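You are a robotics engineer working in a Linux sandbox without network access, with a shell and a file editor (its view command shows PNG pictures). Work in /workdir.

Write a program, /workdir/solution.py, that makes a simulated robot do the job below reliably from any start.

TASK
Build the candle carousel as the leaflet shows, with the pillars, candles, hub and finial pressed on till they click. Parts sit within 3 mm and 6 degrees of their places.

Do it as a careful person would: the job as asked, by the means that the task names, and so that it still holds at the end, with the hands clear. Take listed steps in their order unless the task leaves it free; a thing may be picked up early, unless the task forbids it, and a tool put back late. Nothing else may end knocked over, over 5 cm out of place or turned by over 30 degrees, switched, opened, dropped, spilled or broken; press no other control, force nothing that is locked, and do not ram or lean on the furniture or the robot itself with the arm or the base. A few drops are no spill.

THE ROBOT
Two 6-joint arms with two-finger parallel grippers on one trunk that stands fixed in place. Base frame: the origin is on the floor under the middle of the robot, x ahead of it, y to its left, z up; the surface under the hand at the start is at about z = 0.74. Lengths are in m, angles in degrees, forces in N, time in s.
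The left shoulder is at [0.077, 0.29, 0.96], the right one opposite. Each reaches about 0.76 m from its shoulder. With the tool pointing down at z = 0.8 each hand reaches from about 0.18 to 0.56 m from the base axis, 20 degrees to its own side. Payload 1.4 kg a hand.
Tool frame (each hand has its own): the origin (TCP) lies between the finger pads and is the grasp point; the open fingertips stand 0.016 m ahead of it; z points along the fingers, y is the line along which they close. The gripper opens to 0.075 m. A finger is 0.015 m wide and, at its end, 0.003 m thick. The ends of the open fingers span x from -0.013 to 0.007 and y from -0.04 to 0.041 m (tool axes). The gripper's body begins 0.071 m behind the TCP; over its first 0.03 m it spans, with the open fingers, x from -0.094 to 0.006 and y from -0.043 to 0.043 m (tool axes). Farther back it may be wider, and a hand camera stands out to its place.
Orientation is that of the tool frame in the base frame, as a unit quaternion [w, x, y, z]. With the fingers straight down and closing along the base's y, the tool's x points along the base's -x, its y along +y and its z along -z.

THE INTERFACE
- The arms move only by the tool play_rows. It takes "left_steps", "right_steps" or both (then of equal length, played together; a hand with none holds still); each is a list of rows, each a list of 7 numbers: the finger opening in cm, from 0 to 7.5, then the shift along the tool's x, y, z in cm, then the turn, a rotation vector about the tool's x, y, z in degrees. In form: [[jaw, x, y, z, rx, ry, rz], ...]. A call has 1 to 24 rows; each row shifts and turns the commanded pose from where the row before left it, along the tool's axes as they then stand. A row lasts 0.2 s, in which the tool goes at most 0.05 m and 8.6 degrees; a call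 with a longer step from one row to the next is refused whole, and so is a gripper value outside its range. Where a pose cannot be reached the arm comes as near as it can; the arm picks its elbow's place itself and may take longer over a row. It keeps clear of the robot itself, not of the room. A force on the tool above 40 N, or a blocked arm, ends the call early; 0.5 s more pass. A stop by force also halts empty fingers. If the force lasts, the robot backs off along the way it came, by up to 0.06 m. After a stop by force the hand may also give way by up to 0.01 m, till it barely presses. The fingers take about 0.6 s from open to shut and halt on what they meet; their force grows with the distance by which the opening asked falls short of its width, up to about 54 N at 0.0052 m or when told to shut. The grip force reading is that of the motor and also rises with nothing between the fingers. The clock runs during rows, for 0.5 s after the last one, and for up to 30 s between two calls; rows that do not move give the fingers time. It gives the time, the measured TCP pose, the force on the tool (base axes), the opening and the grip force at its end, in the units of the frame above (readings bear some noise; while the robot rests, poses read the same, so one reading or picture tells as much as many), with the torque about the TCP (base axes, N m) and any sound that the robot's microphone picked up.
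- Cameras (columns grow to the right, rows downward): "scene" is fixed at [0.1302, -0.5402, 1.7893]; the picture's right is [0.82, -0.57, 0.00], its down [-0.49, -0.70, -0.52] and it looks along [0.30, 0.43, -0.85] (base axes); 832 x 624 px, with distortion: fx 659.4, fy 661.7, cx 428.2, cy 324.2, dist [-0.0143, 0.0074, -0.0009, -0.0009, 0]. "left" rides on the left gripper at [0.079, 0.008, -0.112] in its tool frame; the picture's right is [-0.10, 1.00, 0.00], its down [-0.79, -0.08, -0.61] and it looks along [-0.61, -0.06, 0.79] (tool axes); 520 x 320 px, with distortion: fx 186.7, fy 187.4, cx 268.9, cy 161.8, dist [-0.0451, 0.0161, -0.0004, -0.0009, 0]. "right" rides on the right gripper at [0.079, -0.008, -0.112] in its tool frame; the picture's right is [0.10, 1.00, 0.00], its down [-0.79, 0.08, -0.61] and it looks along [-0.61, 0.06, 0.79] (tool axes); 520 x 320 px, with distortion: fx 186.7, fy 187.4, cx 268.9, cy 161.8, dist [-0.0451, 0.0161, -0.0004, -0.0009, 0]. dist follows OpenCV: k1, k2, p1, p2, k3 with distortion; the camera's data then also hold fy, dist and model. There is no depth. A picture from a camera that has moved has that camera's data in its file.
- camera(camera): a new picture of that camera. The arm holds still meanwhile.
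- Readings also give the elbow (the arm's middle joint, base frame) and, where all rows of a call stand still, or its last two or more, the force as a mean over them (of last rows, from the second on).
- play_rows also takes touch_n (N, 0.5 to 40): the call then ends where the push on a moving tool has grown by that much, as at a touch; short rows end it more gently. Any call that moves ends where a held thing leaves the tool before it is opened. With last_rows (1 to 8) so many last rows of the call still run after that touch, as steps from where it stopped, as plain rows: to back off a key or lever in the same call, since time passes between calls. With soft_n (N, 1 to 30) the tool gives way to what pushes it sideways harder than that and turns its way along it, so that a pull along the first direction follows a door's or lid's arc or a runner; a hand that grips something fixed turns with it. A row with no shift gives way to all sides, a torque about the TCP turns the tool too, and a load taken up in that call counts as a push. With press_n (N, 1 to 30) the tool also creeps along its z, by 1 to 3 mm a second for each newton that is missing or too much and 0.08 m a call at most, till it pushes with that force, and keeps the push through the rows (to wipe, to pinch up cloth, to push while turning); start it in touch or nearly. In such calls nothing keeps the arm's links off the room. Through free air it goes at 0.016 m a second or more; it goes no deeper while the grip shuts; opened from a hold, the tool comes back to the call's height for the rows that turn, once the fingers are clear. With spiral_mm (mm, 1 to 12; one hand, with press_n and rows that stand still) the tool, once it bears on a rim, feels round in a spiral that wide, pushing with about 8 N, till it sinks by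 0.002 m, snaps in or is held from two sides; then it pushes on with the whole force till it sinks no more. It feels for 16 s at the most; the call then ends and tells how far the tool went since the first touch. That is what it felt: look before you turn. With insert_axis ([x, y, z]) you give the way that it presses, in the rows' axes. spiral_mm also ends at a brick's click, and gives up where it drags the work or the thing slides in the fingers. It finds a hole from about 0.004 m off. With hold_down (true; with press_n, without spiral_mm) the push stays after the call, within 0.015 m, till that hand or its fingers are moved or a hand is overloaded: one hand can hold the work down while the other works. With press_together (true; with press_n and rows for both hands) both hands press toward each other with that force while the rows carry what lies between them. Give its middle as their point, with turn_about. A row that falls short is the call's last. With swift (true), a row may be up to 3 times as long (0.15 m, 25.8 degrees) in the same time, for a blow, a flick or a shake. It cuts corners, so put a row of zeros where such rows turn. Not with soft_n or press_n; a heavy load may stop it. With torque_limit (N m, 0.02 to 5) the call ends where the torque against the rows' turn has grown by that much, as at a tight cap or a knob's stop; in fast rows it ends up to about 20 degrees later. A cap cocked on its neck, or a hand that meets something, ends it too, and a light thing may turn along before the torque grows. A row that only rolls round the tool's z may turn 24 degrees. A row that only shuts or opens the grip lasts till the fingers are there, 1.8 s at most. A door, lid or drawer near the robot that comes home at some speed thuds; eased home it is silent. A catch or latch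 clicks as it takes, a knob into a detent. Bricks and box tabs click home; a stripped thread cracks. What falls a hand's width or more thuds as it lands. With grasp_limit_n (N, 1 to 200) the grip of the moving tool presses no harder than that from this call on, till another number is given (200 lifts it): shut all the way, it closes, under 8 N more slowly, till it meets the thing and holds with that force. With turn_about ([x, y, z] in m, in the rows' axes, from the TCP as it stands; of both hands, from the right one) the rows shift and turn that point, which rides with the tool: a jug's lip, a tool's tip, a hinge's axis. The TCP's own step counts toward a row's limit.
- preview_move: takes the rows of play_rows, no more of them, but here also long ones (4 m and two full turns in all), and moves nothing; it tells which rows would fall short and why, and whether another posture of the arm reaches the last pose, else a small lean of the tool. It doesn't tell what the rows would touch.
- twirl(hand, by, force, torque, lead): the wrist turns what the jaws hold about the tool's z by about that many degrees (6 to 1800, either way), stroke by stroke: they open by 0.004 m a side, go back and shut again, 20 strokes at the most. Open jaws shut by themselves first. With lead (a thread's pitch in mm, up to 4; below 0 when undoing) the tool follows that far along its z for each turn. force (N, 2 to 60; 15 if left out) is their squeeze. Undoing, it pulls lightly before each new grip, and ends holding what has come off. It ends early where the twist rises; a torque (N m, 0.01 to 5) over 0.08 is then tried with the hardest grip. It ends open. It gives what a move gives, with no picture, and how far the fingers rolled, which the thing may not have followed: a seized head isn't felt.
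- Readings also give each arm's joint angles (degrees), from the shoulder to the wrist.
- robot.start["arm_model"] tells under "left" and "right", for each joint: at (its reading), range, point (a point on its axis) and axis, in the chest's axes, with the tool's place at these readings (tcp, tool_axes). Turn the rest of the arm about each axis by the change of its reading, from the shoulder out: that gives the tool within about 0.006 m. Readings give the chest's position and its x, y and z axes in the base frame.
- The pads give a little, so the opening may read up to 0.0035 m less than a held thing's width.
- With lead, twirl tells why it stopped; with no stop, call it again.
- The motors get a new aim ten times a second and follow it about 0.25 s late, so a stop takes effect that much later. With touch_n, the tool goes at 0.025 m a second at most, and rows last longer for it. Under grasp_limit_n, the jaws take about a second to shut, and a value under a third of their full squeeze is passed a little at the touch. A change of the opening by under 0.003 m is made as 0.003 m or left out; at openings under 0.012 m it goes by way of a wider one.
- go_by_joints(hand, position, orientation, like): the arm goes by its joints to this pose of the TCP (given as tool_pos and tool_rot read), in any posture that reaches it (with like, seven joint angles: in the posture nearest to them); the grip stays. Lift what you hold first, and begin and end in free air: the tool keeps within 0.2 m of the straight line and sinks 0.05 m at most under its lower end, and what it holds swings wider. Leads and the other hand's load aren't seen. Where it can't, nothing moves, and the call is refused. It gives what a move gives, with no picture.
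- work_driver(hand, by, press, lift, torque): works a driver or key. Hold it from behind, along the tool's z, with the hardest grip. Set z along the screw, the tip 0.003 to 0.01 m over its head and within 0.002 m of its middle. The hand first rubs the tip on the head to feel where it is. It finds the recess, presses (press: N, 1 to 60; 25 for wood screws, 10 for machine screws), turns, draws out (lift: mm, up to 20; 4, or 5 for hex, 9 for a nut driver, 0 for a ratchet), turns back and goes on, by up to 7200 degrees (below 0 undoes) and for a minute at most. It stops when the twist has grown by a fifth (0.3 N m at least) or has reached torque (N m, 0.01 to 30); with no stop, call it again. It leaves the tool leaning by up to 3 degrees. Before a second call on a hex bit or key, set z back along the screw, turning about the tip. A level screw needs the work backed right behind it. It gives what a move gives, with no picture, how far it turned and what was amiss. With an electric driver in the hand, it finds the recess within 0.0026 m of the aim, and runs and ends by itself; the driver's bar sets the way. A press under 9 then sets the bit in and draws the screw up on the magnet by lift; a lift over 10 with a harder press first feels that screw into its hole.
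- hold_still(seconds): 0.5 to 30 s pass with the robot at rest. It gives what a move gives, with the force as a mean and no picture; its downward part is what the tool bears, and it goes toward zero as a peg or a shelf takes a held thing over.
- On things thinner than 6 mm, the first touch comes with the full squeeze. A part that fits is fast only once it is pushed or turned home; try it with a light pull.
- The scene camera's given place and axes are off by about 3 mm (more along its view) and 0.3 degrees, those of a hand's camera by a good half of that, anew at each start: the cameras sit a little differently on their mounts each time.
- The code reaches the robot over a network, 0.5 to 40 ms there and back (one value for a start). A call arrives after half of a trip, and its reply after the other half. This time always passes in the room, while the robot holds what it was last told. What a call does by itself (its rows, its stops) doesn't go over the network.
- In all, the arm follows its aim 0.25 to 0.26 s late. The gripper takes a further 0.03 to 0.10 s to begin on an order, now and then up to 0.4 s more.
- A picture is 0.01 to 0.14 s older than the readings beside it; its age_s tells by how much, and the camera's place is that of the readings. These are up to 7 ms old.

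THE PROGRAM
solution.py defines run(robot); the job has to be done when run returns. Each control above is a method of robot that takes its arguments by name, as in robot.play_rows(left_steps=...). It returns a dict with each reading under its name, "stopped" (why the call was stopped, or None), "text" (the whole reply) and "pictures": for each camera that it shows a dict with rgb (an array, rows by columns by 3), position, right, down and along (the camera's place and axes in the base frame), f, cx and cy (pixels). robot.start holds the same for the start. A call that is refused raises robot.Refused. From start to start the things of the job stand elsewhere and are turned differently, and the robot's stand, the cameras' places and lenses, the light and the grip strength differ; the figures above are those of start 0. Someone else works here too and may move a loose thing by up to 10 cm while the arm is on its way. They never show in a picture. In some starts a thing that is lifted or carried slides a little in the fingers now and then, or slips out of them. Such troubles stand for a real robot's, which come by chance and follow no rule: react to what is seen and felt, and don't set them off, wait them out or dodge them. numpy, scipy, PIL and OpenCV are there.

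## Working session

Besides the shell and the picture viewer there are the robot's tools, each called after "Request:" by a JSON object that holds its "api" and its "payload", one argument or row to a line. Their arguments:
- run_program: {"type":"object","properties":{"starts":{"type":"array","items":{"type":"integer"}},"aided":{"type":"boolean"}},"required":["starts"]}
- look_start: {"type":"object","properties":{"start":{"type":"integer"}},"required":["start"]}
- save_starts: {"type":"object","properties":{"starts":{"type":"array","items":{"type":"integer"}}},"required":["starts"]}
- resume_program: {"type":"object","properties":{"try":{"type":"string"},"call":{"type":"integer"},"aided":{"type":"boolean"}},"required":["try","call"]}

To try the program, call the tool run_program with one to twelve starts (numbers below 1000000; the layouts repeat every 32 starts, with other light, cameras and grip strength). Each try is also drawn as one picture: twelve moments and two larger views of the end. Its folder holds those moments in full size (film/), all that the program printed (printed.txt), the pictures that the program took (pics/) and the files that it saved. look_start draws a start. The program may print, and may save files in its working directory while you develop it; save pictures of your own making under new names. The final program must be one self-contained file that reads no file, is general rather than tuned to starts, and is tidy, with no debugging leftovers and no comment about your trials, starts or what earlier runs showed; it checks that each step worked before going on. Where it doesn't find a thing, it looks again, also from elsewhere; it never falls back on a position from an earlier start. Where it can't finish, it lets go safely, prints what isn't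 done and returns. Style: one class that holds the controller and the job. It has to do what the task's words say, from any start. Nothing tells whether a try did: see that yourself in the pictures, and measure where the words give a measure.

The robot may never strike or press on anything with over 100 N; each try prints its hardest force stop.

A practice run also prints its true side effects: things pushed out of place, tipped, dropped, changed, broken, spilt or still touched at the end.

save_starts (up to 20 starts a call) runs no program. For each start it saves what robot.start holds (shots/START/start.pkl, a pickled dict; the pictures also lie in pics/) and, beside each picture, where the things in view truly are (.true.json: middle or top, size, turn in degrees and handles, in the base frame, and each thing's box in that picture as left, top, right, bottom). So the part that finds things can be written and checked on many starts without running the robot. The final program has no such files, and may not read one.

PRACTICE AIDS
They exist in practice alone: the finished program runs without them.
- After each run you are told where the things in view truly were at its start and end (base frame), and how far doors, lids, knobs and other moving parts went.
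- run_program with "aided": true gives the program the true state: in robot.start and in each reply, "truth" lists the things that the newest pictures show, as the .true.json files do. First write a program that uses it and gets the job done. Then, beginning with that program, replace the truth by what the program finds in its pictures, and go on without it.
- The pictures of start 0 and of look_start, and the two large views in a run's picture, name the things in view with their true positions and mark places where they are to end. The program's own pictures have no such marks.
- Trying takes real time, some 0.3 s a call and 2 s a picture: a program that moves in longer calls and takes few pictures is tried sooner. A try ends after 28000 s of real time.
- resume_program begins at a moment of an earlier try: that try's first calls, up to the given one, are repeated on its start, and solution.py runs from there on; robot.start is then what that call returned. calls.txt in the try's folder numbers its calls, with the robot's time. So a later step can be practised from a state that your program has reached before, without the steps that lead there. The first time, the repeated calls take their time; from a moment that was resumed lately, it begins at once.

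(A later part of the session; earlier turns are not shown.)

```bash
cd /workdir; cat src/g_find.py; cat src/d2_detect.py
```

```text
    # ------------------------------------------------------------ finding things

    def note(self, *a): pass

    def measure_table(self, view):
        """Widen the table's known bounds to where the picture shows its top."""
        x, y = np.mgrid[0.1:1.1:0.005, -0.8:0.95:0.005]
        grid = np.stack([x, y, np.full_like(x, TABLE_Z)], -1)
        pixels = project(view, grid)
        green = (sample(SHARES[colour_codes(view), TABLE], pixels) > 0.95) & in_picture(view, pixels)
        inner = grid[green & (green.sum(0) > 20) & (green.sum(1) > 20)[:, None]][:, :2]
        self.table = np.array([np.vstack([self.table[:1], inner]).min(0), np.vstack([self.table[1:], inner]).max(0)])
        return view

    def perches(self, kind):
        """Whether things of this kind may lie on top of others."""
        return kind in PERCHING or kind in self.fallen

    def suppose(self, thing, T, holder=None):
        """Take a loose thing to be about there: in a holder, on the bare table, or perched on something."""
        if holder is not None:
            if holder.shape is None:
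                return self.assume(thing, T, holder, 2.5 * IN_HAND, apply(inv(T), holder.T[:3, 3]))
            return self.assume(thing, T, holder, spread(0.5, 2, 0.3, 5), TIPS.get(thing.kind, np.zeros(3)))
        if self.perches(thing.kind) and self.gaps(thing, T).min() < 6 * MM:
            return self.assume(thing, T, None, spread(6, 8, 5))
        flat = thing.kind in FLAT and tilt_of(T) < DEG
        self.assume(thing, T, None, spread(6, 0, 0, 8) if flat else spread(6, 1.5, 0.5, 8))

    def gaps(self, thing, T):
        """How far points of a thing in this pose are from the other things."""
        points = apply(T, SURFACES[thing.kind][0])
        return np.min([np.ones(len(points))] + [
            distance(other.shape, apply(inv(other.T), points)) for other in self.things if other is not thing
            and np.linalg.norm(other.T[:3, 3] - T[:3, 3]) < 2 * (other.shape.radius + thing.shape.radius)], 0)

    def topples(self, thing, T):
        """Whether nothing would keep a thing in this pose."""
        points = apply(T, SURFACES[thing.kind][0])
        borne = points[np.minimum(points[:, 2] - TABLE_Z, self.gaps(thing, T)) < 8 * MM] - apply(T, thing.shape.centre)
        return not len(borne) or (borne @ about(Z, ALL_ROUND)[:, 0].T).max(0).min() < -10 * MM

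    def sight(self, canvas, T, holder, size):
        """Fit the probe to the picture from this pose on, and tell how well a patch of that size bears it out."""
        probe = self.probe
        self.suppose(probe, T, holder)
        share, count = agreement(self.fit(canvas.view, [probe], [probe], (4, 3, 2, 1.5))[0])
        (gain,), (seen,), (area,), hits = *colour_fit(canvas, probe.kind, probe.T[None]), share * count
        self.tried.append((probe.kind, share, count, gain / area, gain/max(seen,size,1), area, holder is not None, probe.T))
        middle = apply(probe.T, probe.shape.centre)[:2]
        if (middle < self.table[0] - 20 * MM).any() or middle[1] > self.table[1, 1] + 20 * MM:
            return Sighting()
        if count < 12 or gain < (0.05 * seen if holder else max(0.25 * seen, 0.2 * area)):
            return Sighting()
        share += 0.6 * max(gain / max(area, size) - 0.45, 0)
        if holder is None:
            share *= (1 - 2 * (self.gaps(probe, probe.T) < -2.5 * MM).mean()) * (1 - 0.3 * self.topples(probe, probe.T))
        return Sighting(max(share, 0) ** 2 * gain, share, probe.T, holder, size, hits)

    def best_sighting(self, canvas, poses, holder, size):
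        """The best that can be made of some guessed poses."""
        kind, best, tried = self.probe.kind, Sighting(), []
        gains, _, areas = colour_fit(canvas, kind, np.array(poses))
        for k in np.argsort(-gains):
            poor = gains[k] < max((0.05 if holder else 0.2) * areas[k], 0.7 * gains.max())
            if poor or len(tried) >= 10 or best.share > 1.05 and kind not in self.fallen:
                break
            if not any(alike(kind, poses[k], other) for other in tried):
                best = max(best, self.sight(canvas, poses[k], holder, size))
                tried += [poses[k], self.probe.T]
        turns = TURNS.get(kind, ()) if best.share > 0.3 else ()
        return max([best] + [self.sight(canvas, best.T @ spin(turn * DEG), holder, size) for turn in turns])

    def sockets(self, kind, ignored=None):
        """The free holes for things of a kind in the holders that they come in."""
        places = [Place(holder, at, SOCKET_DEPTHS[kind]) for name, at in SOCKETS.get(kind, []) for holder in self.things
                  if holder.kind == name]
        taken = [thing.T[:3, 3] for thing in self.things if thing.parent is not None and thing is not ignored]
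        return [place for place in places if all(np.linalg.norm(place.T[:3, 3] - point) > 8 * MM for point in taken)]

    def sightings(self, canvas, kind):
        """Things of one kind that a picture shows, in holders and lying about, as long as more turn up."""
        self.probe.kind, self.probe.shape, fresh = kind, SHAPES[kind], True
        sockets = [([place.T], place.host, 0) for place in self.sockets(kind)]
        sockets += [([seat.T], seat.host, 0) for seat in self.vacant(kind) if seat in self.served]
        rests = RESTS[kind] + FALLS.get(kind, []) * (kind in self.fallen)
        while fresh:
            fresh, patches = False, ((guesses(canvas, kind, rests, self.perches(kind), blob, self.rng), None, len(blob))
                                     for blob in blobs(canvas, kind))
            for batches in (sockets, patches):
                least = 0.7 if kind in PERCHING else 0.6
                for one in sorted((self.best_sighting(canvas, *batch) for batch in batches), key=lambda s: -s.share):
                    if one.share > least and self.sight(canvas, one.T, one.holder, one.size).share > least:
                        fresh = batches is patches
                        paint(canvas, [self.probe])
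                        yield one

    def check_built(self, view):
        """Notice when a picture shows that the rotor has spun or that a built-in part has left its seat."""
        built = [thing for thing in self.built() if thing.parent is thing.seat.host]
        if not built or not shows(view, self.first("base"), 0.4):
            return
        rotor, hub = self.first("turntable"), self.first("hub")
        for kinds in (POKES, ("tree",) if hub.seat else ()):
            marks, before = [thing for thing in built if thing.kind in kinds], rotor.anchor
            share, count = agreement(view.cache["found"], *marks) if marks else (1, 0)
            if count > 15 and share < 0.35:
                self.jostle(rotor)
                self.find_spin(view, rotor, math.pi, 0.3 * count + 5, None if kinds is POKES else marks)
                if kinds is not POKES:
                    hub.anchor = inv(rotor.anchor) @ before @ hub.anchor
                self.align(view)
        for thing in built:
            share, count = agreement(view.cache["found"], thing)
            caged = thing.kind in ("tree", "pillar") and self.first("yoke").seat
            if count > 25 and share < 0.2 and len(self.riders(thing)) == 1 and not caged:
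                others = [other for other in self.things if other is not thing] + self.robot_parts
                (gain,), _, (area,) = colour_fit(make_canvas(view, others, self.table), thing.kind, thing.T[None])
                self.note("GONE?", thing.kind, "%.2f/%d %.2f" % (share, count, gain / area), thing.T[:3, 3] / MM)
                if gain < -0.3 * area:
                    self.lose(thing)

    def resettle(self, view, thing, sighting):
        """Take a thing, with what is built onto it, to be where it has been sighted."""
        if not alike(thing.kind, sighting.T, thing.T):
            self.restless.add(thing)
        self.suppose(thing, nearest_turn(sighting.T, thing.T, SYMMETRY.get(thing.kind)), sighting.holder)
        self.homes.add((thing.kind, round(thing.anchor[0, 3], 2)))
        self.learn(*self.fit(view, [thing], [thing], (2, 1.5))[1])
        for part in self.built() if thing.kind == "base" else ():
            self.pin(part, part.seat)
        for printed in self.loose() if thing.kind == "leaflet" else ():
            behind, beside, _ = apply(inv(thing.T), printed.T[:3, 3])
            if behind > 0.02 and abs(beside) < 0.23:
                self.things.remove(printed)

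    def review(self, view, suspect=None):
        """Search a picture for what is missing, and for loose things that are suspect or not where they should be."""
        self.check_built(view)
        shares = {o.thing: agreement([o]) for o in view.cache.get("found", ())}
        doubted = {thing: share for thing, (share, count) in shares.items()
                   if thing in self.loose() and count >= 12 and (share < 0.6 or thing is suspect)}
        if not doubted and len(self.things) == len(self.kit):
            return
        self.things = [thing for thing in self.things if thing not in doubted]
        canvas = make_canvas(view, self.things + self.robot_parts, self.table)
        for kind in KIT:
            unsure = []
            for thing in (thing for thing in doubted if thing.kind == kind):
                (gain,), (seen,), (area,) = colour_fit(canvas, kind, thing.T[None])
                self.note("DOUBT", kind, "%.2f/%d" % shares[thing], "%.2f %.2f" % (gain / area, seen / area), thing.T[:3, 3] / MM)
                if seen < 0.3 * area and gain > -0.15 * area:
                    self.things.append(thing)
                    paint(canvas, [thing])
                elif gain > -0.15 * area:
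                    unsure.append(thing)
            missing = [thing for thing in self.kit if thing.kind == kind and thing not in self.things + unsure]
            sightings = self.sightings(canvas, kind)
            while missing + unsure and (sighting := next(sightings, None)):
                middle = apply(sighting.T, SHAPES[kind].centre)
                near = [one for one in unsure if np.linalg.norm(apply(one.T, one.shape.centre) - middle) < 30 * MM]
                for thing in (near or missing or sorted(unsure, key=doubted.get) * bool(sighting.share > 0.9))[:1]:
                    self.note("SIGHT", kind, "%.2f" % sighting.share, "was %.2f" % doubted[thing] if thing in doubted else "new", sighting.T[:3, 3] / MM, bool(sighting.holder), gap(thing.T, sighting.T)[:3] / MM if thing in doubted else "")
                    better = thing in missing or sighting.share > doubted[thing] + 0.3
                    if better or not alike(kind, sighting.T, thing.T):
                        self.resettle(view, thing, sighting)
                    thing.seat = next((seat for seat in self.vacant(kind) if seat.host is sighting.holder
                                       and np.linalg.norm(gap(seat.T, thing.T)[:3]) < seat.depth - 3 * MM), None)
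                    self.things.append(thing)
                    (missing if thing in missing else unsure).remove(thing)
            self.things += unsure
            paint(canvas, unsure)

    def creeping(self):
        """Watch the restless vanes on the table. Returns how fast those turn that keep moving by themselves."""
        vanes = [thing for thing in self.loose("vane") if thing in self.restless and not thing.parent]
        seen, rates = self.time, {}
        if vanes:
            self.pause(4 if self.surveyed else 0.5)
            view, most = self.picture(), 3 * (self.time - seen)
            for vane in vanes:
                before = vane.T
                self.pick(view, vane, crept(vane.anchor, np.r_[0, np.arange(-most, most, 1.2)] * DEG), 3)
                rates[vane] = yaw_of(vane.T @ inv(before)) / (self.time - seen)
        self.restless = {vane for vane, rate in rates.items() if abs(rate) > 0.8 * DEG}
        return {vane: rate for vane, rate in rates.items() if vane in self.restless}

    def straying(self, T, angle):
        """For what share of its way a vane that creeps round so far is off the table or out of the hands' reach."""
        points = crept(T, np.linspace(0, angle, 16))[:, :2, 3]
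        reach = np.min([np.linalg.norm(points - arm.foot[:2], axis=1) for arm in self.arms], 0)
        return np.mean((reach > 0.71) | ((points < self.table[0]) | (points > self.table[1])).any(1))

    def loose(self, kind=None):
        """The known things, of some kind or of all, that are neither built in nor held."""
        return [thing for thing in self.things if kind in (None, thing.kind) and thing.seat is None
                and all(thing is not arm.load for arm in self.arms)]

    def vantage(self, arm, point, distance, floor=0.0, along=Z):
        """A clear pose above some height from which the arm's camera sees a point, best along a line."""
        count, camera = 1500, arm.camera.local
        tools = pose(R=hand_axes(self.rng.uniform(-math.pi, math.pi, count), self.rng.uniform(-0.4, 1.1, count)))
        aims = tools[:, :3, :3] @ camera[:3, :3] @ unit(np.array([0, -0.35, 1]))
        lengths = distance * self.rng.uniform(0.8, 1.5, count)
        tools[:, :3, 3] = point - lengths[:, None] * aims - tools[:, :3, :3] @ camera[:3, 3]
        q, slack = joints_for(arm, tools)
        costs = 5 * lengths - 2 * np.abs(aims @ along) + 0.5 * np.abs(q - arm.joints) @ LEVERS
        balls, solids = hand_balls(max(arm.jaw, arm.opening)), self.solids()
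        screens = [(thing.shape, thing.T) for thing in self.things + self.robot_parts
                   if thing.parent is not arm.hand]
        for k in np.argsort(costs):
            if (slack[k] > 8 * DEG and apply(tools[k], balls[:, :3])[:, 2].min() > floor
                    and self.room(arm, q[k:k + 1], balls, solids)[0] > 25 * MM
                    and cast(screens, point - lengths[k] * aims[k], aims[k:k + 1])[0][0] > 0.8 * lengths[k]):
                return tools[k]
        raise Trouble(f"the {arm.name} camera cannot see there")

    def survey(self):
        """Find the kit with the fixed camera, then with the hands' cameras, which also sets the arms right."""
        self.surveyed = True
        for arm in self.arms:
            self.park(arm)
        self.review(self.measure_table(self.look()))
        for arm in self.arms:
            for x, y in SURVEY:
                point = np.array([self.table[0, 0] + x, -SIDE[arm.name] * y, TABLE_Z])
                self.travel(arm, self.vantage(arm, point, 0.36, 0.97))
                self.review(self.look(arm))
            self.park(arm)
        for kind in KIT:
            if kind in ("leaflet", "base") or kind in SEATS:
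                self.search(kind, 6 if kind != "base" else 20)
        self.setbacks = 0

    def search(self, kind, views):
        """Look for the missing things of a kind near where they were last, and from elsewhere."""
        for count in range(views):
            missing = [thing for thing in self.kit if thing.kind == kind and thing not in self.things]
            if not missing:
                return
            point = np.r_[self.rng.uniform(self.table[0] + 0.05, np.minimum(self.table[1], 0.8) - 0.08), TABLE_Z]
            if missing[0].T[2, 3] > 0 and count % 3 != 2 and count < 9:
                point[:2] = missing[0].T[:2, 3] + self.rng.normal(0, 0.015 * count, 2)
            arm = self.arms[int(point[1] < self.rng.uniform(-0.1, 0.15))]
            self.note("SEARCH", kind, point / MM, arm.name)
            try:
                self.engage(arm, WIDE)
                self.travel(arm, self.vantage(arm, point, 0.25, 0.86 if kind in PERCHING else 0.97))
                self.review(self.look(arm))
            except Trouble:
                self.review(self.look())
        self.setbacks += views // 5
from d_fit import *
# ---------------------------------------------------------------- searching pictures by colour

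# A material, then means and spreads of log(red / green), log(green / blue) and log(green).
TINTS = [(TABLE, -0.18, 0.20, 4.95, 0.035, 0.04, 0.25), (TABLE, -0.16, 0.28, 4.5, 0.05, 0.07, 0.3),
         (PALE, 0.05, 0.29, 5.29, 0.035, 0.04, 0.2), (PALE, 0.11, 0.42, 4.9, 0.05, 0.09, 0.3),
         (TAN, 0.16, 0.42, 5.03, 0.035, 0.05, 0.2), (TAN, 0.21, 0.54, 4.45, 0.04, 0.07, 0.35),
         (BROWN, 0.27, 0.36, 4.58, 0.05, 0.06, 0.25), (BROWN, 0.33, 0.48, 4.05, 0.06, 0.08, 0.35),
         (RED, 0.55, 0.12, 4.6, 0.2, 0.08, 0.35), (RED, 1.0, 0.22, 3.8, 0.22, 0.08, 0.35),
         (BRASS, 0.3, 1.1, 4.35, 0.14, 0.28, 0.45), (GREEN, -0.44, 0.5, 4.15, 0.1, 0.12, 0.4),
         (DARK, 0, 0.12, 3.9, 0.05, 0.09, 0.6), (PAPER, 0.02, 0.14, 5.2, 0.035, 0.055, 0.25)]
ALL_ROUND = np.arange(24) * 15 * DEG
SYMMETRY = {"vane": ALL_ROUND[:1], "yoke": THIRDS, "base": THIRDS, "turntable": THIRDS, "hub": SIXTHS,
            "tray": ALL_ROUND[::12], "block": ALL_ROUND[::6], "rack": ALL_ROUND[::12], "leaflet": ALL_ROUND[:1]}


def share_table():
    """For each colour, in steps of four, how much it tells for each material."""
    red, green, blue = np.log(np.mgrid[2:256:4, 2:256:4, 2:256:4].astype(np.float32) + 8)
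    features = np.stack([red - green, green - blue, green], -1)
    table = np.zeros((64, 64, 64, len(COLOURS)), np.float32)
    for material, *numbers in TINTS:
        means, spreads = numbers[:3], numbers[3:]
        table[..., material] += np.exp(-0.5 * (((features - means) / spreads) ** 2).sum(-1)) / np.prod(spreads)
    return ((table / (table.sum(-1, keepdims=True) + 1)) ** 0.5).reshape(-1, len(COLOURS))


def resting(kind, roll, pitch):
    R = about(Y, pitch * DEG) @ about(X, roll * DEG)
    return pose(Z * (TABLE_Z - (SHAPES[kind].edge_points @ R[2]).min()), R)


SHARES = share_table()
# Roll and pitch in which things rest: as they are laid out, and as they may also land after a fall.
RESTS = dict.fromkeys(SHAPES, [(0, 0)]) | {
    "turntable": [(0, 25), (0, 0)], "tree": [(0, 0), (0, 97.5), (0, 60)], "pillar": [(0, 90)], "candle": [(0, 90)],
    "finial": [(0, 85)], "vane": [(-30, 8), (0, 0), (-25, -6), (-25, 18)]}
FALLS = {"turntable": [(0, 106)], "candle": [(0, 0)], "finial": [(0, 0)], "hub": [(0, 56), (0, 90), (0, 155)],
         "vane": [(164, 0), (-76, -5), (134, 0)], "yoke": [(160, 0), (180, 20)]}
SOCKETS = {kind: [("rack", pose(np.array([x, y, z]) * MM)) for x in rows for y in RACK_COLUMNS]
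           for kind, rows, z in (("pillar", (-55, 55), 10), ("tree", (-55, 55), 10.7), ("candle", (0,), 6))}
SOCKETS["turntable"] = [("block", pose(Z * 4.5 * MM))]
SOCKETS["vane"] = [("tray", pose(np.array([*at, 24.3]) * MM) @ spin(a)) for at in TRAY_HOLES for a in ALL_ROUND[::6]]


def sunflower(count):
    """Points spread evenly over a disc of radius 1."""
    steps = np.arange(count) + 0.5
    return np.sqrt(steps / count)[:, None] * np.c_[np.cos(2.4 * steps), np.sin(2.4 * steps)]


HEIGHTS = np.linspace(-0.99, 0.99, 90)
DIRECTIONS = np.c_[unit(sunflower(len(HEIGHTS))) * np.sqrt(1 - HEIGHTS ** 2)[:, None], HEIGHTS]


def surface(kind):
    """Patches of a thing's outside: middles, materials, and the areas they show toward each of DIRECTIONS."""
    shape, hits = SHAPES[kind], []
    solids = [(shape, pose())] + [(SHAPES["candle"], at) for name, at in SOCKETS["candle"] if name == kind]
    for k, toward in enumerate(DIRECTIONS):
        eye = shape.centre + 5 * toward
        rays = unit(shape.radius * sunflower(1200) @ swing(Z, toward)[:, :2].T - 5 * toward)
        depth, owner, material, _ = cast(solids, eye, rays)
        hits.append(np.c_[eye + np.minimum(depth, 9)[:, None] * rays, material, np.full(len(rays), k)][owner >= 0])
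    hits, area = np.vstack(hits), math.pi * shape.radius ** 2 / 1200
    cells = np.c_[hits[:, :3] / math.sqrt(len(hits) * area / len(DIRECTIONS) / 40), hits[:, 3]].round()
    _, first, cell = np.unique(cells @ [1, 1e2, 1e4, 1e6], return_index=True, return_inverse=True)
    areas = np.zeros((len(DIRECTIONS), len(first)), np.float32)
    np.add.at(areas, (hits[:, 4].astype(int), cell), area)
    middles = np.stack([np.bincount(cell, column) for column in hits.T[:3]], 1) / np.bincount(cell)[:, None]
    return np.float32(middles), hits[first, 3].astype(int), areas


SURFACES = {kind: surface(kind) for kind in SHAPES}


def colour_codes(view):
    """Each pixel's row in SHARES."""
    if "codes" not in view.cache:
        view.cache["codes"] = (np.clip(view.image, 0, 255).astype(np.int32) >> 2) @ [4096, 64, 1]
    return view.cache["codes"]


@dataclass
class Canvas:
    """What the known things should look like in a picture, at half its resolution; DARK where it cannot be told."""
    view: View
    rays: np.ndarray
    depth: np.ndarray
    material: np.ndarray


def make_canvas(view, things, table):
    pixels = np.mgrid[0.5:view.image.shape[1]:2, 0.5:view.image.shape[0]:2].T
    eye, rays = view.T[:3, 3], pixel_rays(view, pixels).reshape(*pixels.shape[:2], 3)
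    depth = (TABLE_Z - eye[2]) / np.minimum(rays[..., 2], -1e-3)
    spots = eye[:2] + depth[..., None] * rays[..., :2]
    canvas = Canvas(view, rays, depth, np.where(((spots > table[0]) & (spots < table[1])).all(-1), TABLE, DARK))
    paint(canvas, things)
    return canvas


def paint(canvas, things):
    depth, _, material, _ = cast([(thing.shape, thing.T) for thing in things], canvas.view.T[:3, 3],
                                 canvas.rays.reshape(-1, 3))
    nearer = depth < canvas.depth.ravel()
    canvas.depth.ravel()[nearer] = depth[nearer]
    canvas.material.ravel()[nearer] = np.where(material > GREEN, DARK, material)[nearer]


def gains_at(canvas, u, v, material):
    """How much better these pixels fit a material than they fit what is known, and which of them can tell."""
    codes, known = colour_codes(canvas.view)[v, u], canvas.material[v >> 1, u >> 1]
    telling = known != DARK
    return (SHARES[codes, material] - SHARES[codes, known]) * telling, telling


def colour_fit(canvas, kind, poses):
    """For each pose of a thing, in pixels: what it would gain, its area in sight, and its whole area."""
    points, materials, areas = SURFACES[kind]
    view, local = canvas.view, (inv(canvas.view.T) @ poses).astype(np.float32)
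    x, y, z = spots = np.moveaxis(local[:, :3, :3] @ points.T + local[:, :3, 3:], 1, 0)
    toward = -unit((spots.mean(2).T[:, None] @ local[:, :3, :3])[:, 0])
    blend, depth = np.exp(40 * (toward @ np.float32(DIRECTIONS.T) - 1)), np.sqrt(x * x + y * y + z * z)
    area = blend / blend.sum(1, keepdims=True) @ areas * depth * float(view.K[0, 0]) ** 2 / np.maximum(z, 0.03) ** 3
    pixels = to_pixels(view, np.moveaxis(spots, 0, -1))
    inside = in_picture(view, pixels, 0)
    u, v = ((pixels[..., k] * inside + 0.5).astype(int) for k in (0, 1))
    gains, telling = gains_at(canvas, u, v, materials)
    seen = area * (inside & telling & (depth < canvas.depth[v >> 1, u >> 1] + 25 * MM))
    return (seen * gains).sum(1), seen.sum(1), area.sum(1)


def alike(kind, A, B):
    """Whether two poses of a thing are about the same, but for its symmetry."""
    probes = SHAPES[kind].edge_points[::len(SHAPES[kind].edge_points) // 8].T
    apart = (A @ spin(SYMMETRY.get(kind, ALL_ROUND)) - B)[:, :3] @ np.vstack([probes, np.ones(probes.shape[1])])
    return np.linalg.norm(apart, axis=1).max(1).min() < 6 * MM + 0.1 * SHAPES[kind].radius


def main_material(kind):
    _, materials, areas = SURFACES[kind]
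    return np.bincount(materials, areas.sum(0)).argmax()


def blobs(canvas, kind):
    """Patches of pixels, largest first, that have a thing's colour and are not accounted for."""
    rows, columns = np.ogrid[:canvas.view.image.shape[0], :canvas.view.image.shape[1]]
    gains = cv2.blur(gains_at(canvas, columns, rows, main_material(kind))[0], (3, 3))
    core = cv2.erode(gains, np.ones((2, 2))) > 0.5
    labels = cv2.connectedComponents(cv2.dilate(np.uint8(core), np.ones((3, 3))))[1] * core
    sizes = np.bincount(labels.ravel())[1:]
    for label in np.argsort(-sizes)[:10]:
        v, u = np.nonzero(labels == label + 1)
        area = sizes[label] * (np.median(canvas.depth[v >> 1, u >> 1]) / canvas.view.K[0, 0]) ** 2
        if area > 0.12 * SURFACES[kind][2].sum(1).mean():
            yield np.c_[u, v]


def guesses(canvas, kind, rests, perching, blob, rng):
    """Poses in which a thing that lies about would account for a patch of pixels."""
    (points, materials, _), eye, count = SURFACES[kind], canvas.view.T[:3, 3], 700
    seeds, points = rng.choice(blob, count), points[materials == main_material(kind)]
    rays = pixel_rays(canvas.view, seeds)
    under = np.minimum(eye[2] + canvas.depth[seeds[:, 1] >> 1, seeds[:, 0] >> 1] * rays[:, 2] - TABLE_Z, 38 * MM)
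    ways = rng.integers(len(rests), size=count)
    yaws = rng.uniform(-1, 1, count) * (0.3 if kind == "leaflet" else math.pi)
    poses = spin(yaws) @ np.array([resting(kind, *angles) for angles in rests])[ways]
    poses[:, 2, 3] += under * perching
    marks = np.einsum("nij,nj->ni", poses[:, :3, :3], rng.choice(points, count)) + poses[:, :3, 3]
    poses[:, :3, 3] += eye + rays * (marks[:, 2:] - eye[2]) / rays[:, 2:] - marks
    order = np.argsort(-colour_fit(canvas, kind, poses)[0])
    niches = np.unique((10 * ways + yaws // (math.pi / 4))[order], return_index=True)[1]
    poses = poses[order[np.union1d(np.sort(niches)[:20], range(6))]]
    size, centre = points.std(0).max() * 2, pose(points.mean(0))
    for scale in (0.3, 0.2, 0.14, 0.09, 0.06, 0.04, 0.025):
        steps = rng.normal(size=(len(poses), 12, 6)) * [size, size, 0, 0, 0, 1.5] * scale * (np.arange(12) > 0)[:, None]
        trials = nudged((poses @ centre)[:, None], steps) @ inv(centre)
        gains = colour_fit(canvas, kind, trials.reshape(-1, 4, 4))[0].reshape(len(poses), -1)
        poses = trials[np.arange(len(poses)), gains.argmax(1)][np.argsort(-gains.max(1))[:max(10, len(poses) - 3)]]
    return list(poses)


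FLAT = ("leaflet", "base", "tray", "rack", "block", "yoke", "hub")
PERCHING = ("vane", "tree", "pillar", "candle", "finial", "hub")
TURNS = {"base": np.arange(8, 120, 8), "tray": [90], "rack": [90], "turntable": np.arange(15, 120, 15), "hub": [20, 40]}


def nearest_turn(T, near, turns):
    """Pose T spun as close to `near` as it gets: by one of some even turns, or by any angle if there are none."""
    turn = yaw_of(inv(T) @ near)
    return T @ spin(turn if turns is None else turn - wrap(turn, 2 * math.pi / len(turns)))
```

View /workdir/runs/056_start101/film.png

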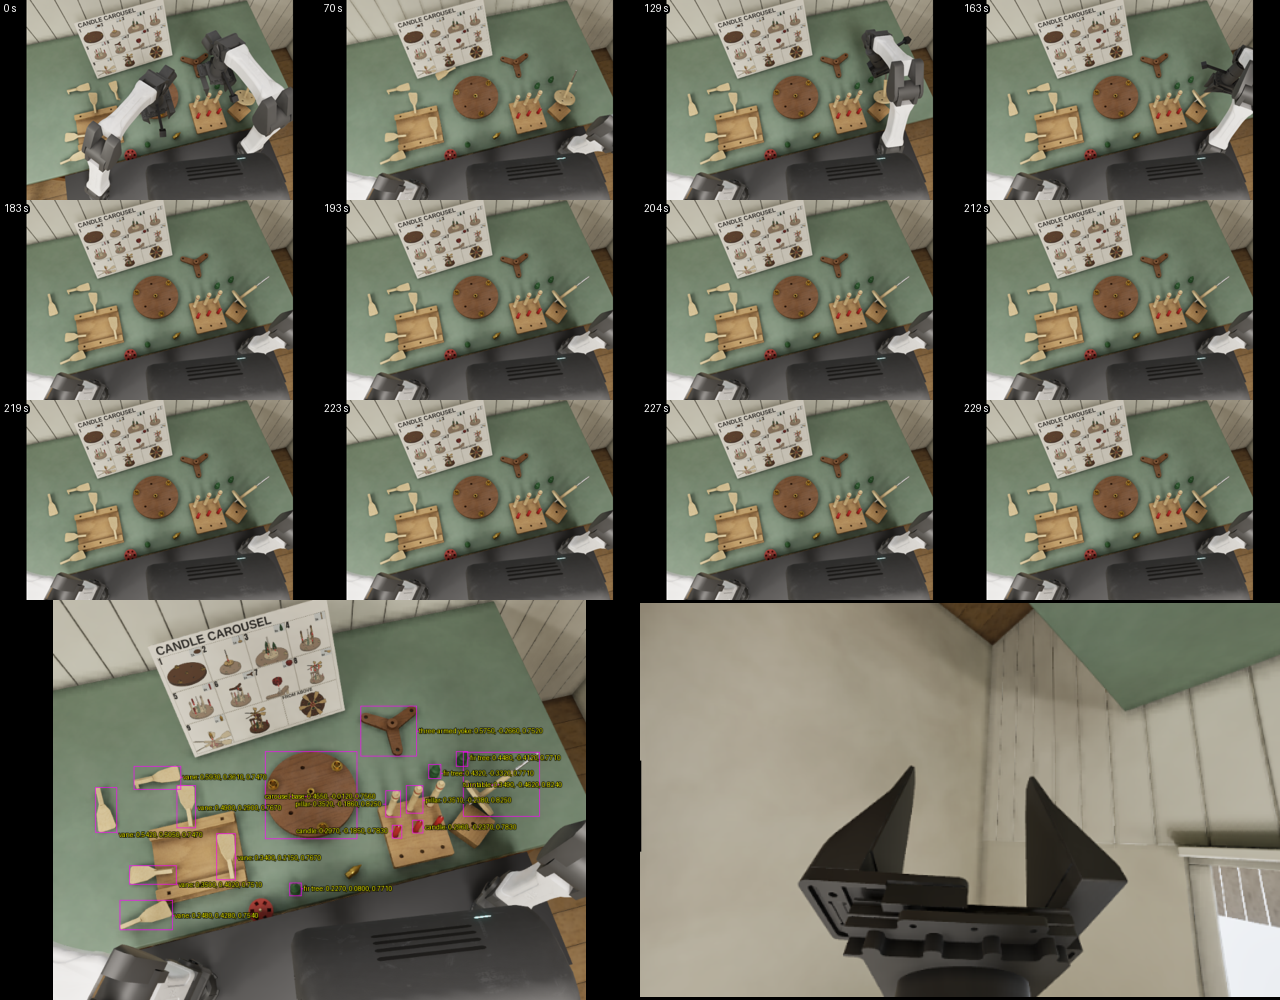

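```bash
cd /workdir; sed -n 36,135p runs/056_start101/calls.txt | cut -c1-200; cat src/f_control.py
```

```text
36 93.1 s camera
37 94.2 s play_rows
38 94.9 s play_rows
39 95.9 s play_rows
40 97.7 s play_rows
41 97.7 s camera
42 102.2 s play_rows
43 102.3 s camera
44 102.5 s camera
45 104.8 s play_rows
46 106.1 s play_rows
47 107.1 s play_rows
48 108.5 s play_rows
49 108.5 s camera
50 109.8 s hold_still
51 109.9 s camera
52 115.3 s hold_still
53 115.3 s camera
54 120.1 s play_rows
55 125.5 s play_rows
56 126.8 s play_rows
57 126.9 s camera
58 129.2 s hold_still
59 129.2 s camera
60 137.0 s play_rows
61 141.0 s play_rows
62 141.0 s camera
63 143.7 s play_rows
64 143.8 s camera
65 145.3 s play_rows
66 146.3 s play_rows
67 147.0 s play_rows
68 147.8 s play_rows
69 148.7 s play_rows
70 149.7 s play_rows
71 150.9 s play_rows
72 151.9 s hold_still
73 151.9 s camera
74 153.2 s camera
75 154.4 s camera
76 155.7 s camera
77 156.9 s camera
78 158.1 s camera
79 159.3 s camera
80 160.6 s camera
81 161.7 s camera
82 162.9 s camera
83 163.9 s camera
84 166.1 s hold_still
85 166.2 s camera
86 167.4 s camera
87 168.6 s camera
88 173.6 s play_rows
89 173.6 s camera
90 174.9 s camera
91 176.2 s camera
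92 177.7 s camera
93 179.0 s camera
94 180.6 s camera
95 182.1 s camera
96 183.3 s camera
97 186.0 s hold_still
98 186.0 s camera
99 187.2 s camera
100 188.5 s camera
101 189.5 s camera
102 191.2 s camera
103 192.5 s camera
104 194.2 s camera
105 196.0 s camera
106 197.2 s camera
107 198.5 s camera
108 199.7 s camera
109 201.9 s hold_still
110 201.9 s camera
111 203.1 s camera
112 204.2 s camera
113 205.4 s camera
114 206.7 s camera
115 207.9 s camera
116 209.1 s camera
117 210.4 s camera
118 212.0 s camera
119 213.2 s camera
120 214.4 s camera
121 216.7 s hold_still
122 216.7 s camera
123 217.9 s camera
124 219.4 s camera
125 220.5 s camera
126 221.9 s camera
127 223.2 s camera
128 224.4 s camera
129 226.0 s camera
130 227.2 s camera
131 228.0 s camera
132 228.8 s camera
from e_body import *
# ---------------------------------------------------------------- the controller and the job

TOUCHING = np.array([20, 20, 7.5])     # force readings that the joints' friction does not explain
MOST_LEAD = 0.228                    # of the command over the tool, beyond which the arm counts as blocked
SHUTTING = 6.0                       # seconds in which wide jaws come down and close gently on a vane
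POKE, REGRIP = 60 * DEG, 4.0     # the rotor's turn by one poke, and the cost of gripping anew
SURVEY = ((0.22, 0.12), (0.1, 0.1), (0.12, 0.44), (0.36, 0.42))     # from the table's near edge and to the side
KIT = {"leaflet": 1, "base": 1, "tray": 1, "rack": 1, "yoke": 1, "turntable": 1, "block": 1, "hub": 1, "pillar": 3,
       "candle": 3, "vane": 6, "tree": 3, "finial": 1}


class Trouble(Exception):
    """A step that did not work as planned."""


@dataclass(eq=False)
class Arm:
    name: str
    foot: np.ndarray
    hand: Frame                 # anchored at the reading
    camera: Frame
    fingers: list
    command: np.ndarray
    jaw: float = WIDE
    opening: float = WIDE
    joints: np.ndarray = None
    force: np.ndarray = None
    load: Frame = None
    wish: Place = None          # where the load is to go


@dataclass(order=True)
class Sighting:
    """A pose that a picture suggests for a thing, with the share of its edges that are seen there."""
    merit: float = 0
    share: float = 0
    T: np.ndarray = field(default=None, compare=False)
    holder: Frame = field(default=None, compare=False)
    size: int = field(default=0, compare=False)
    hits: float = field(default=0, compare=False)


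@dataclass
class Station:
    """A place for a part after a turn of the rotor, with the cost and the tool's pose there by arm and grip."""
    place: Place
    turn: float
    penalty: float
    costs: np.ndarray
    tools: np.ndarray


@dataclass(eq=False)
class Move:
    """One carry of a part to a place, after a turn of the rotor, or a touch with a fingertip.

    `hold` is the tool's pose: for a carry in the part's frame, for a touch in the room.
    """
    cost: float = np.inf
    part: Frame = None
    arm: Arm = None
    grip: Grip = None
    hold: np.ndarray = None
    place: Place = None
    turn: float = 0.0

    def __lt__(self, other):
        return self.cost < other.cost


class Carousel:
    """Finds the kit's parts, builds the carousel from them and checks each step."""

    def __init__(self, robot):
        self.robot = robot
        self.state, self.covariance, self.used = np.zeros(330), np.zeros((330, 330)), 0
        self.things, self.robot_parts, self.snaps, self.pops = [], [], 0, 0
        self.arms = [self.make_arm(name, robot.start) for name in HANDS]
        self.scene = self.track(Frame(camera_pose(robot.start["pictures"]["scene"])), spread(3, 0.3, 4))
        self.casts = {name: table_colour(picture["rgb"]) for name, picture in robot.start["pictures"].items()}
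        self.kit = [Frame(pose(), None, kind, SHAPES[kind]) for kind, count in KIT.items() for _ in range(count)]
        self.table, self.rng = np.array([(0.35, -0.5), (0.8, 0.6)]), np.random.default_rng(0)
        self.tried = []
        self.probe, self.fallen, self.restless, self.served, self.homes = Frame(pose()), set(), set(), set(), set()
        self.pressings, self.patience, self.setbacks, self.attempt, self.failures = {}, 40, 0, pose(), []
        self.surveyed, self.inspected = False, False
        self.seats = {kind: [Place(self.first(host), at, depth, force) for at in poses]
                      for kind, (host, poses, depth, force) in SEATS.items()}
        self.read(robot.start)

    def first(self, kind):
        return next(thing for thing in self.kit if thing.kind == kind)

    def riders(self, thing):
        """The thing and the known things that move with it."""
        return [rider for rider in self.things if any(frame is thing for frame, _, _ in lineage(rider))]

    def other(self, arm):
        return self.arms[1 - self.arms.index(arm)]

    def make_arm(self, name, start):
        reading = tool_pose(start, name)
        hand = self.track(Frame(reading), ARM_SPREAD)
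        hand.error[6:10] = SAG
        camera = self.track(Frame(inv(reading) @ camera_pose(start["pictures"][name]), hand), spread(1.8, 0.2))
        fingers = [Frame(pose(), hand, "finger", shape) for shape in FINGER_SHAPES]
        self.robot_parts += fingers + [Frame(pose(), hand, "palm", PALM_SHAPE)]
        foot = np.add(start["chest position"], start["arm_model"][name]["point"][0])
        return Arm(name, foot, hand, camera, fingers, reading)

    # ------------------------------------------------------------ the joint estimate

    def track(self, frame, deviations):
        """Let the frame's error start afresh at zero with these standard deviations."""
        if not len(frame.rows):
            frame.rows = np.arange(self.used, self.used + len(deviations))
            frame.error, frame.basis = self.state[self.used:self.used + len(deviations)], np.eye(6, len(deviations))
            self.used += len(deviations)
        frame.error[:] = self.covariance[frame.rows] = self.covariance[:, frame.rows] = 0
        self.loosen(frame, deviations)
        return frame

    def loosen(self, frame, deviations):
        self.covariance[frame.rows, frame.rows] += deviations ** 2

    def assume(self, thing, T, parent, deviations, pivot=None):
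        """Take the thing to have pose T and to move with that parent; it may be turned about its pivot."""
        thing.parent, thing.anchor = parent, T if parent is None else inv(parent.T) @ T
        self.track(thing, deviations)
        thing.basis[:3, 3:] = skew(thing.anchor[:3, :3] @ (thing.shape.centre if pivot is None else pivot))

    def doubt(self, frame):
        """Standard deviations of the frame's pose in its parent."""
        return np.sqrt(np.diag(frame.basis @ self.covariance[np.ix_(frame.rows, frame.rows)] @ frame.basis.T))

    def fit(self, view, wanted, free, reaches, prior=None):
        """Move the free frames till the wanted things' outlines lie on the picture's edges.

        Returns the outlines, and the rows and information with which `learn` narrows the covariance.
        """
        rows = np.concatenate([frame.rows for frame in free])
        prior = self.state.copy() if prior is None else prior
        spread_of, found, information = self.covariance[np.ix_(rows, rows)], [], np.zeros((len(rows), len(rows)))
        for stage, reach in enumerate(reaches):
            if stage % 2 == 0:
                found = outlines(view, wanted, self.things + self.robot_parts, reach=reach)
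            for _ in range(2 if found else 0):
                rates, offsets, trust = edge_equations(found, free, reach)
                drift = (self.state - prior)[rows]
                offsets = offsets + rates @ drift
                for scale in (reach, 0.5 * reach, max(0.6, 0.3 * reach)):
                    weight = trust / (1 + ((offsets - rates @ drift) / scale) ** 2) ** 2 / max(1, reach / 2) ** 2
                    information = rates.T @ (rates * weight[:, None])
                    gain = np.linalg.solve(np.eye(len(rows)) + information @ spread_of, rates.T @ (weight * offsets))
                    drift = spread_of @ gain
                self.state[:] = prior + self.covariance[:, rows] @ gain
        for outline in found:
            match(outline, 1.5)
        return found, (rows, information)

    def learn(self, rows, information):
        columns = self.covariance[:, rows]
        self.covariance -= columns @ np.linalg.solve(np.eye(len(rows)) + information @ columns[rows],
                                                     information) @ columns.T
        self.covariance = (self.covariance + self.covariance.T) / 2

    # ------------------------------------------------------------ moving

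    def read(self, reply):
        """Take over the time and the readings of both arms."""
        self.time = reply["t"]
        for arm in self.arms:
            joints = np.delete(reply[arm.name + "_joint angles"], 2) * DEG
            if arm.joints is not None:
                rows, kept = arm.hand.rows[-6:], math.exp(-np.linalg.norm(joints - arm.joints) / (25 * DEG))
                self.state[rows] *= kept
                self.covariance[rows] *= kept
                self.covariance[:, rows] *= kept
                self.covariance[rows, rows] += (1 - kept ** 2) * SLACK ** 2
            arm.joints, arm.opening, arm.force = joints, reply[arm.name + "_opening"], reply[arm.name + "_ft_force"]
            arm.hand.anchor, arm.hand.basis = tool_pose(reply, arm.name), error_basis(arm, joints)
            for finger, sign in zip(arm.fingers, (1, -1)):
                finger.anchor = pose(sign * arm.opening / 2 * Y)

    def play(self, arm, targets, firm=False, **options):
        """Command the tool through these poses, one row each where they are near enough.

        Tells whether the arm could follow; a stop by force is a trouble unless the move is meant to be firm.
        """
        targets = [T for start, end in zip([arm.command, *targets], targets) for T in line(start, end, 0.048)]
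        for first in range(0, len(targets), 24):
            rows, command = [], arm.command
            for T in targets[first:first + 24]:
                step = inv(command) @ T
                row = np.r_[100 * arm.jaw, 100 * step[:3, 3], rotvec(step[:3, :3]) / DEG].round(2)
                command = command @ pose(row[1:4] / 100, rot(row[4:] * DEG))
                rows.append(row.tolist())
            try:
                reply = self.robot.play_rows(**{arm.name + "_steps": rows}, **options)
            except self.robot.Refused as refusal:
                raise Trouble(f"a move was refused: {refusal}") from refusal
            self.read(reply)
            heard = "".join(reply["text"].split("heard:")[1:])
            self.snaps += heard.count("snap") + heard.count("click")
            self.pops += heard.count("pop")
            held_up = reply["stopped"] or "out of reach" in reply["text"]
            arm.command = arm.hand.anchor if held_up else command
            if arm.load and arm.opening < EMPTY:
                raise Trouble(f"the {arm.load.kind} slipped out")
            if reply["stopped"] and not firm:
                raise Trouble(f"the {arm.name} arm was stopped")
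            if held_up:
                return False
        return True

    def pause(self, seconds):
        self.read(self.robot.hold_still(seconds=seconds))

    def glide(self, arm, goal, stride=0.012, **options):
        """Move the tool straight to a true pose."""
        return self.play(arm, line(arm.command, reading_for(arm, goal), stride), **options)

    def set_jaw(self, arm, jaw, **options):
        arm.jaw = min(jaw, WIDE)
        self.play(arm, [arm.command], firm=True, **options)

    def settle(self, arm, goal, across, along):
        """Creep to a true pose despite friction, unless something is in the way."""
        for _ in range(6):
            miss = gap(arm.hand.T, goal)
            if np.linalg.norm(miss[:2]) < across and abs(miss[2]) < along or (np.abs(arm.force) > TOUCHING).any():
                break
            self.play(arm, line(arm.command, nudged(arm.command, miss * (1, 1, 0.8, 0.5, 0.5, 0.5)), 0.006))

    def rotor(self):
        """The built-in things that turn with the turntable."""
        return [thing for thing in self.riders(self.first("turntable")) if thing.seat]

    def turning(self, turn):
        """The motion of the rotor when it is turned so far."""
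        axle = self.seats["turntable"][0].T
        return axle @ spin(turn) @ inv(axle)

    def solids(self, ignored=None, turn=0.0):
        """What an arm has to keep clear of, also as it would stand after a turn of the rotor."""
        rotor, motion = self.rotor() if turn else (), self.turning(turn)
        return [(TRUNK, pose())] + [(thing.shape, motion @ thing.T if thing in rotor else thing.T)
                                    for thing in self.things if thing is not ignored]

    def room(self, arm, q, balls, solids):
        """The arm's clearance from the solids and from the other arm in each of these postures."""
        other = self.other(arm)
        centres, radii = body_balls(arm, q, balls)
        theirs, their_radii = body_balls(other, other.joints[None], BULK)
        ours, our_radii = body_balls(arm, q, BULK)
        apart = np.linalg.norm(ours[:, :, None] - theirs[0], axis=-1) - our_radii[:, None] - their_radii
        return np.minimum(clearance(centres, radii, solids), apart.min((1, 2)))

    def route(self, arm, goal):
        """A clear way to a true pose, as postures with their clearances."""
        balls = hand_balls(max(arm.jaw, arm.opening))
        balls = np.vstack([balls, load_balls(arm.load)]) if arm.load else balls
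        solids, start = self.solids(arm.load), arm.hand.T
        (first, last), (_, slack) = joints_for(arm, np.array([start, goal]))
        if slack < -3 * DEG:
            raise Trouble(f"out of the {arm.name} arm's reach")
        ends = self.room(arm, np.array([first, last]), balls, solids)
        for batch, plans in enumerate(via_postures(arm, start, goal, self.rng)):
            paths = [posture_path(arm, [first, *vias, last]) for vias in plans]
            rooms = np.split(self.room(arm, np.vstack([q for q, _ in paths]), balls, solids),
                             np.cumsum([len(q) for q, _ in paths])[:-1])
            options = []
            for (q, travelled), room in zip(paths, rooms):
                away = np.maximum(np.array([travelled, travelled[-1] - travelled]) - 0.06, 0)
                needed = (np.minimum(ends - 2 * MM, 0.8 * ends)[:, None] + 0.15 * away).min(0)
                if (room >= np.minimum(needed, (14 - batch) * MM)).all():
                    options.append(((np.diff(travelled) / stride_for(room[1:])).sum(), q, travelled, room))
            if options:
                return min(options, key=lambda option: option[0])[1:]
        raise Trouble(f"no clear way for the {arm.name} arm")

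    def travel(self, arm, goal):
        """Move to a true pose around whatever stands in the way, slowly where there is little room."""
        for _ in range(3):
            q, travelled, room = self.route(arm, goal)
            stride = np.minimum(stride_for(room), 0.012 + 0.4 * np.minimum(travelled, travelled[-1] - travelled))
            clock = np.r_[0, np.cumsum(np.diff(travelled) / np.minimum(stride[1:], stride[:-1]))]
            ticks = np.linspace(0, clock[-1], math.ceil(clock[-1] + 0.01) + 1)[1:]
            q = np.stack([np.interp(ticks, clock, column) for column in q.T], 1)
            if self.play(arm, list(reading_for(arm, linkage(arm, q)[2]))):
                arm.command = nudged(arm.command, gap(arm.command, arm.hand.anchor) * (0.3, 0.3, 0.45, 0.3, 0.3, 0.3))
                return
            if np.linalg.norm(gap(arm.hand.T, goal) * (1, 1, 1, 0.1, 0.1, 0.1)) < 15 * MM:
                return
        raise Trouble(f"the {arm.name} arm falls short")

    def park(self, arm):
        if np.abs(arm.joints - PARKED).max() > 10 * DEG:
            self.travel(arm, linkage(arm, PARKED)[2])

    # ------------------------------------------------------------ looking

    def picture(self, arm=None):
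        name, camera = (arm.name, arm.camera) if arm else ("scene", self.scene)
        return make_view(self.robot.camera(camera=name)["pictures"][name], camera, self.casts[name])

    def look(self, arm=None):
        return self.align(self.picture(arm))

    def align(self, view):
        """Bring the estimate into line with a picture."""
        arm, prior = next((arm for arm in self.arms if arm.camera is view.camera), None), self.state.copy()
        wanted = self.things + (arm.fingers if arm and not arm.load else [])
        free = list({frame: 0 for end in wanted + [view.camera] for frame, _, _ in lineage(end) if len(frame.rows)})
        for thing in self.things:
            self.loosen(thing, spread(0.1, 0.05, 0.03))
        unsure = self.doubt(arm.hand)[3:].max() / DEG if arm else 0
        if unsure > 0.6:
            fixed = [thing for thing in wanted if thing.parent is not arm.hand]
            turn = best_turn(view, outlines(view, fixed, self.things + self.robot_parts, 6, 8), min(6, 2.5 * unsure))
            nudge = gap(arm.hand.T, view.T @ pose(R=rot(turn)) @ inv(arm.camera.local))
            pull = self.covariance[:, arm.hand.rows] @ arm.hand.basis.T
            self.state += pull @ np.linalg.solve(arm.hand.basis @ pull[arm.hand.rows], nudge)
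        found, evidence = self.fit(view, wanted, free, (6, 4, 3, 2, 1.5) if unsure > 0.6 else (4, 3, 2, 1.5), prior)
        self.learn(*evidence)
        view.cache["found"] = found
        return view

    def pick(self, view, thing, anchors, bias=0, marks=None):
        """Give a thing the anchor at which a picture shows most edges of the marks, by default of all that it bears."""
        merits = []
        for thing.anchor in anchors:
            found = outlines(view, marks or self.riders(thing), self.things + self.robot_parts)
            for outline in found:
                match(outline, 2)
            merits.append(sum((o.trust * np.exp(-(o.offsets / 2.5) ** 2) - 0.3).sum() for o in found))
        merits[0] += bias
        thing.anchor = anchors[np.argmax(merits)]
        self.note("pick", thing.kind, gap(anchors[0], thing.anchor) / np.repeat([MM, DEG], 3), bias, int(max(merits) - merits[0]), int(max(merits) - np.median(merits)))

    def find_spin(self, view, thing, most, bias=0, marks=None):
        """Spin a thing by the angle up to `most` that fits a picture best."""
        self.pick(view, thing, thing.anchor @ spin(np.r_[0, np.arange(-most, most + 0.01, 3 * DEG)]), bias, marks)
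        self.loosen(thing, spread(0, 0, 0, 3))
```

```bash
cd /workdir; python3 - <<'E'
import cv2, numpy as np
d='runs/056_start101/pics/'
names=['067_scene','072_right','074_scene','078_right','080_right','090_scene']
ims=[]
for n in names:
    im=cv2.imread(d+n+'.png')
    if 'scene' in n:
        im=cv2.resize(im[150:470,312:832],(520,320))
    ims.append(cv2.resize(im,None,fx=1.3,fy=1.3))
cv2.imwrite('v/m.png',np.vstack([np.hstack(ims[i:i+2]) for i in (0,2,4)]))
E
```

```text
(no output)
```

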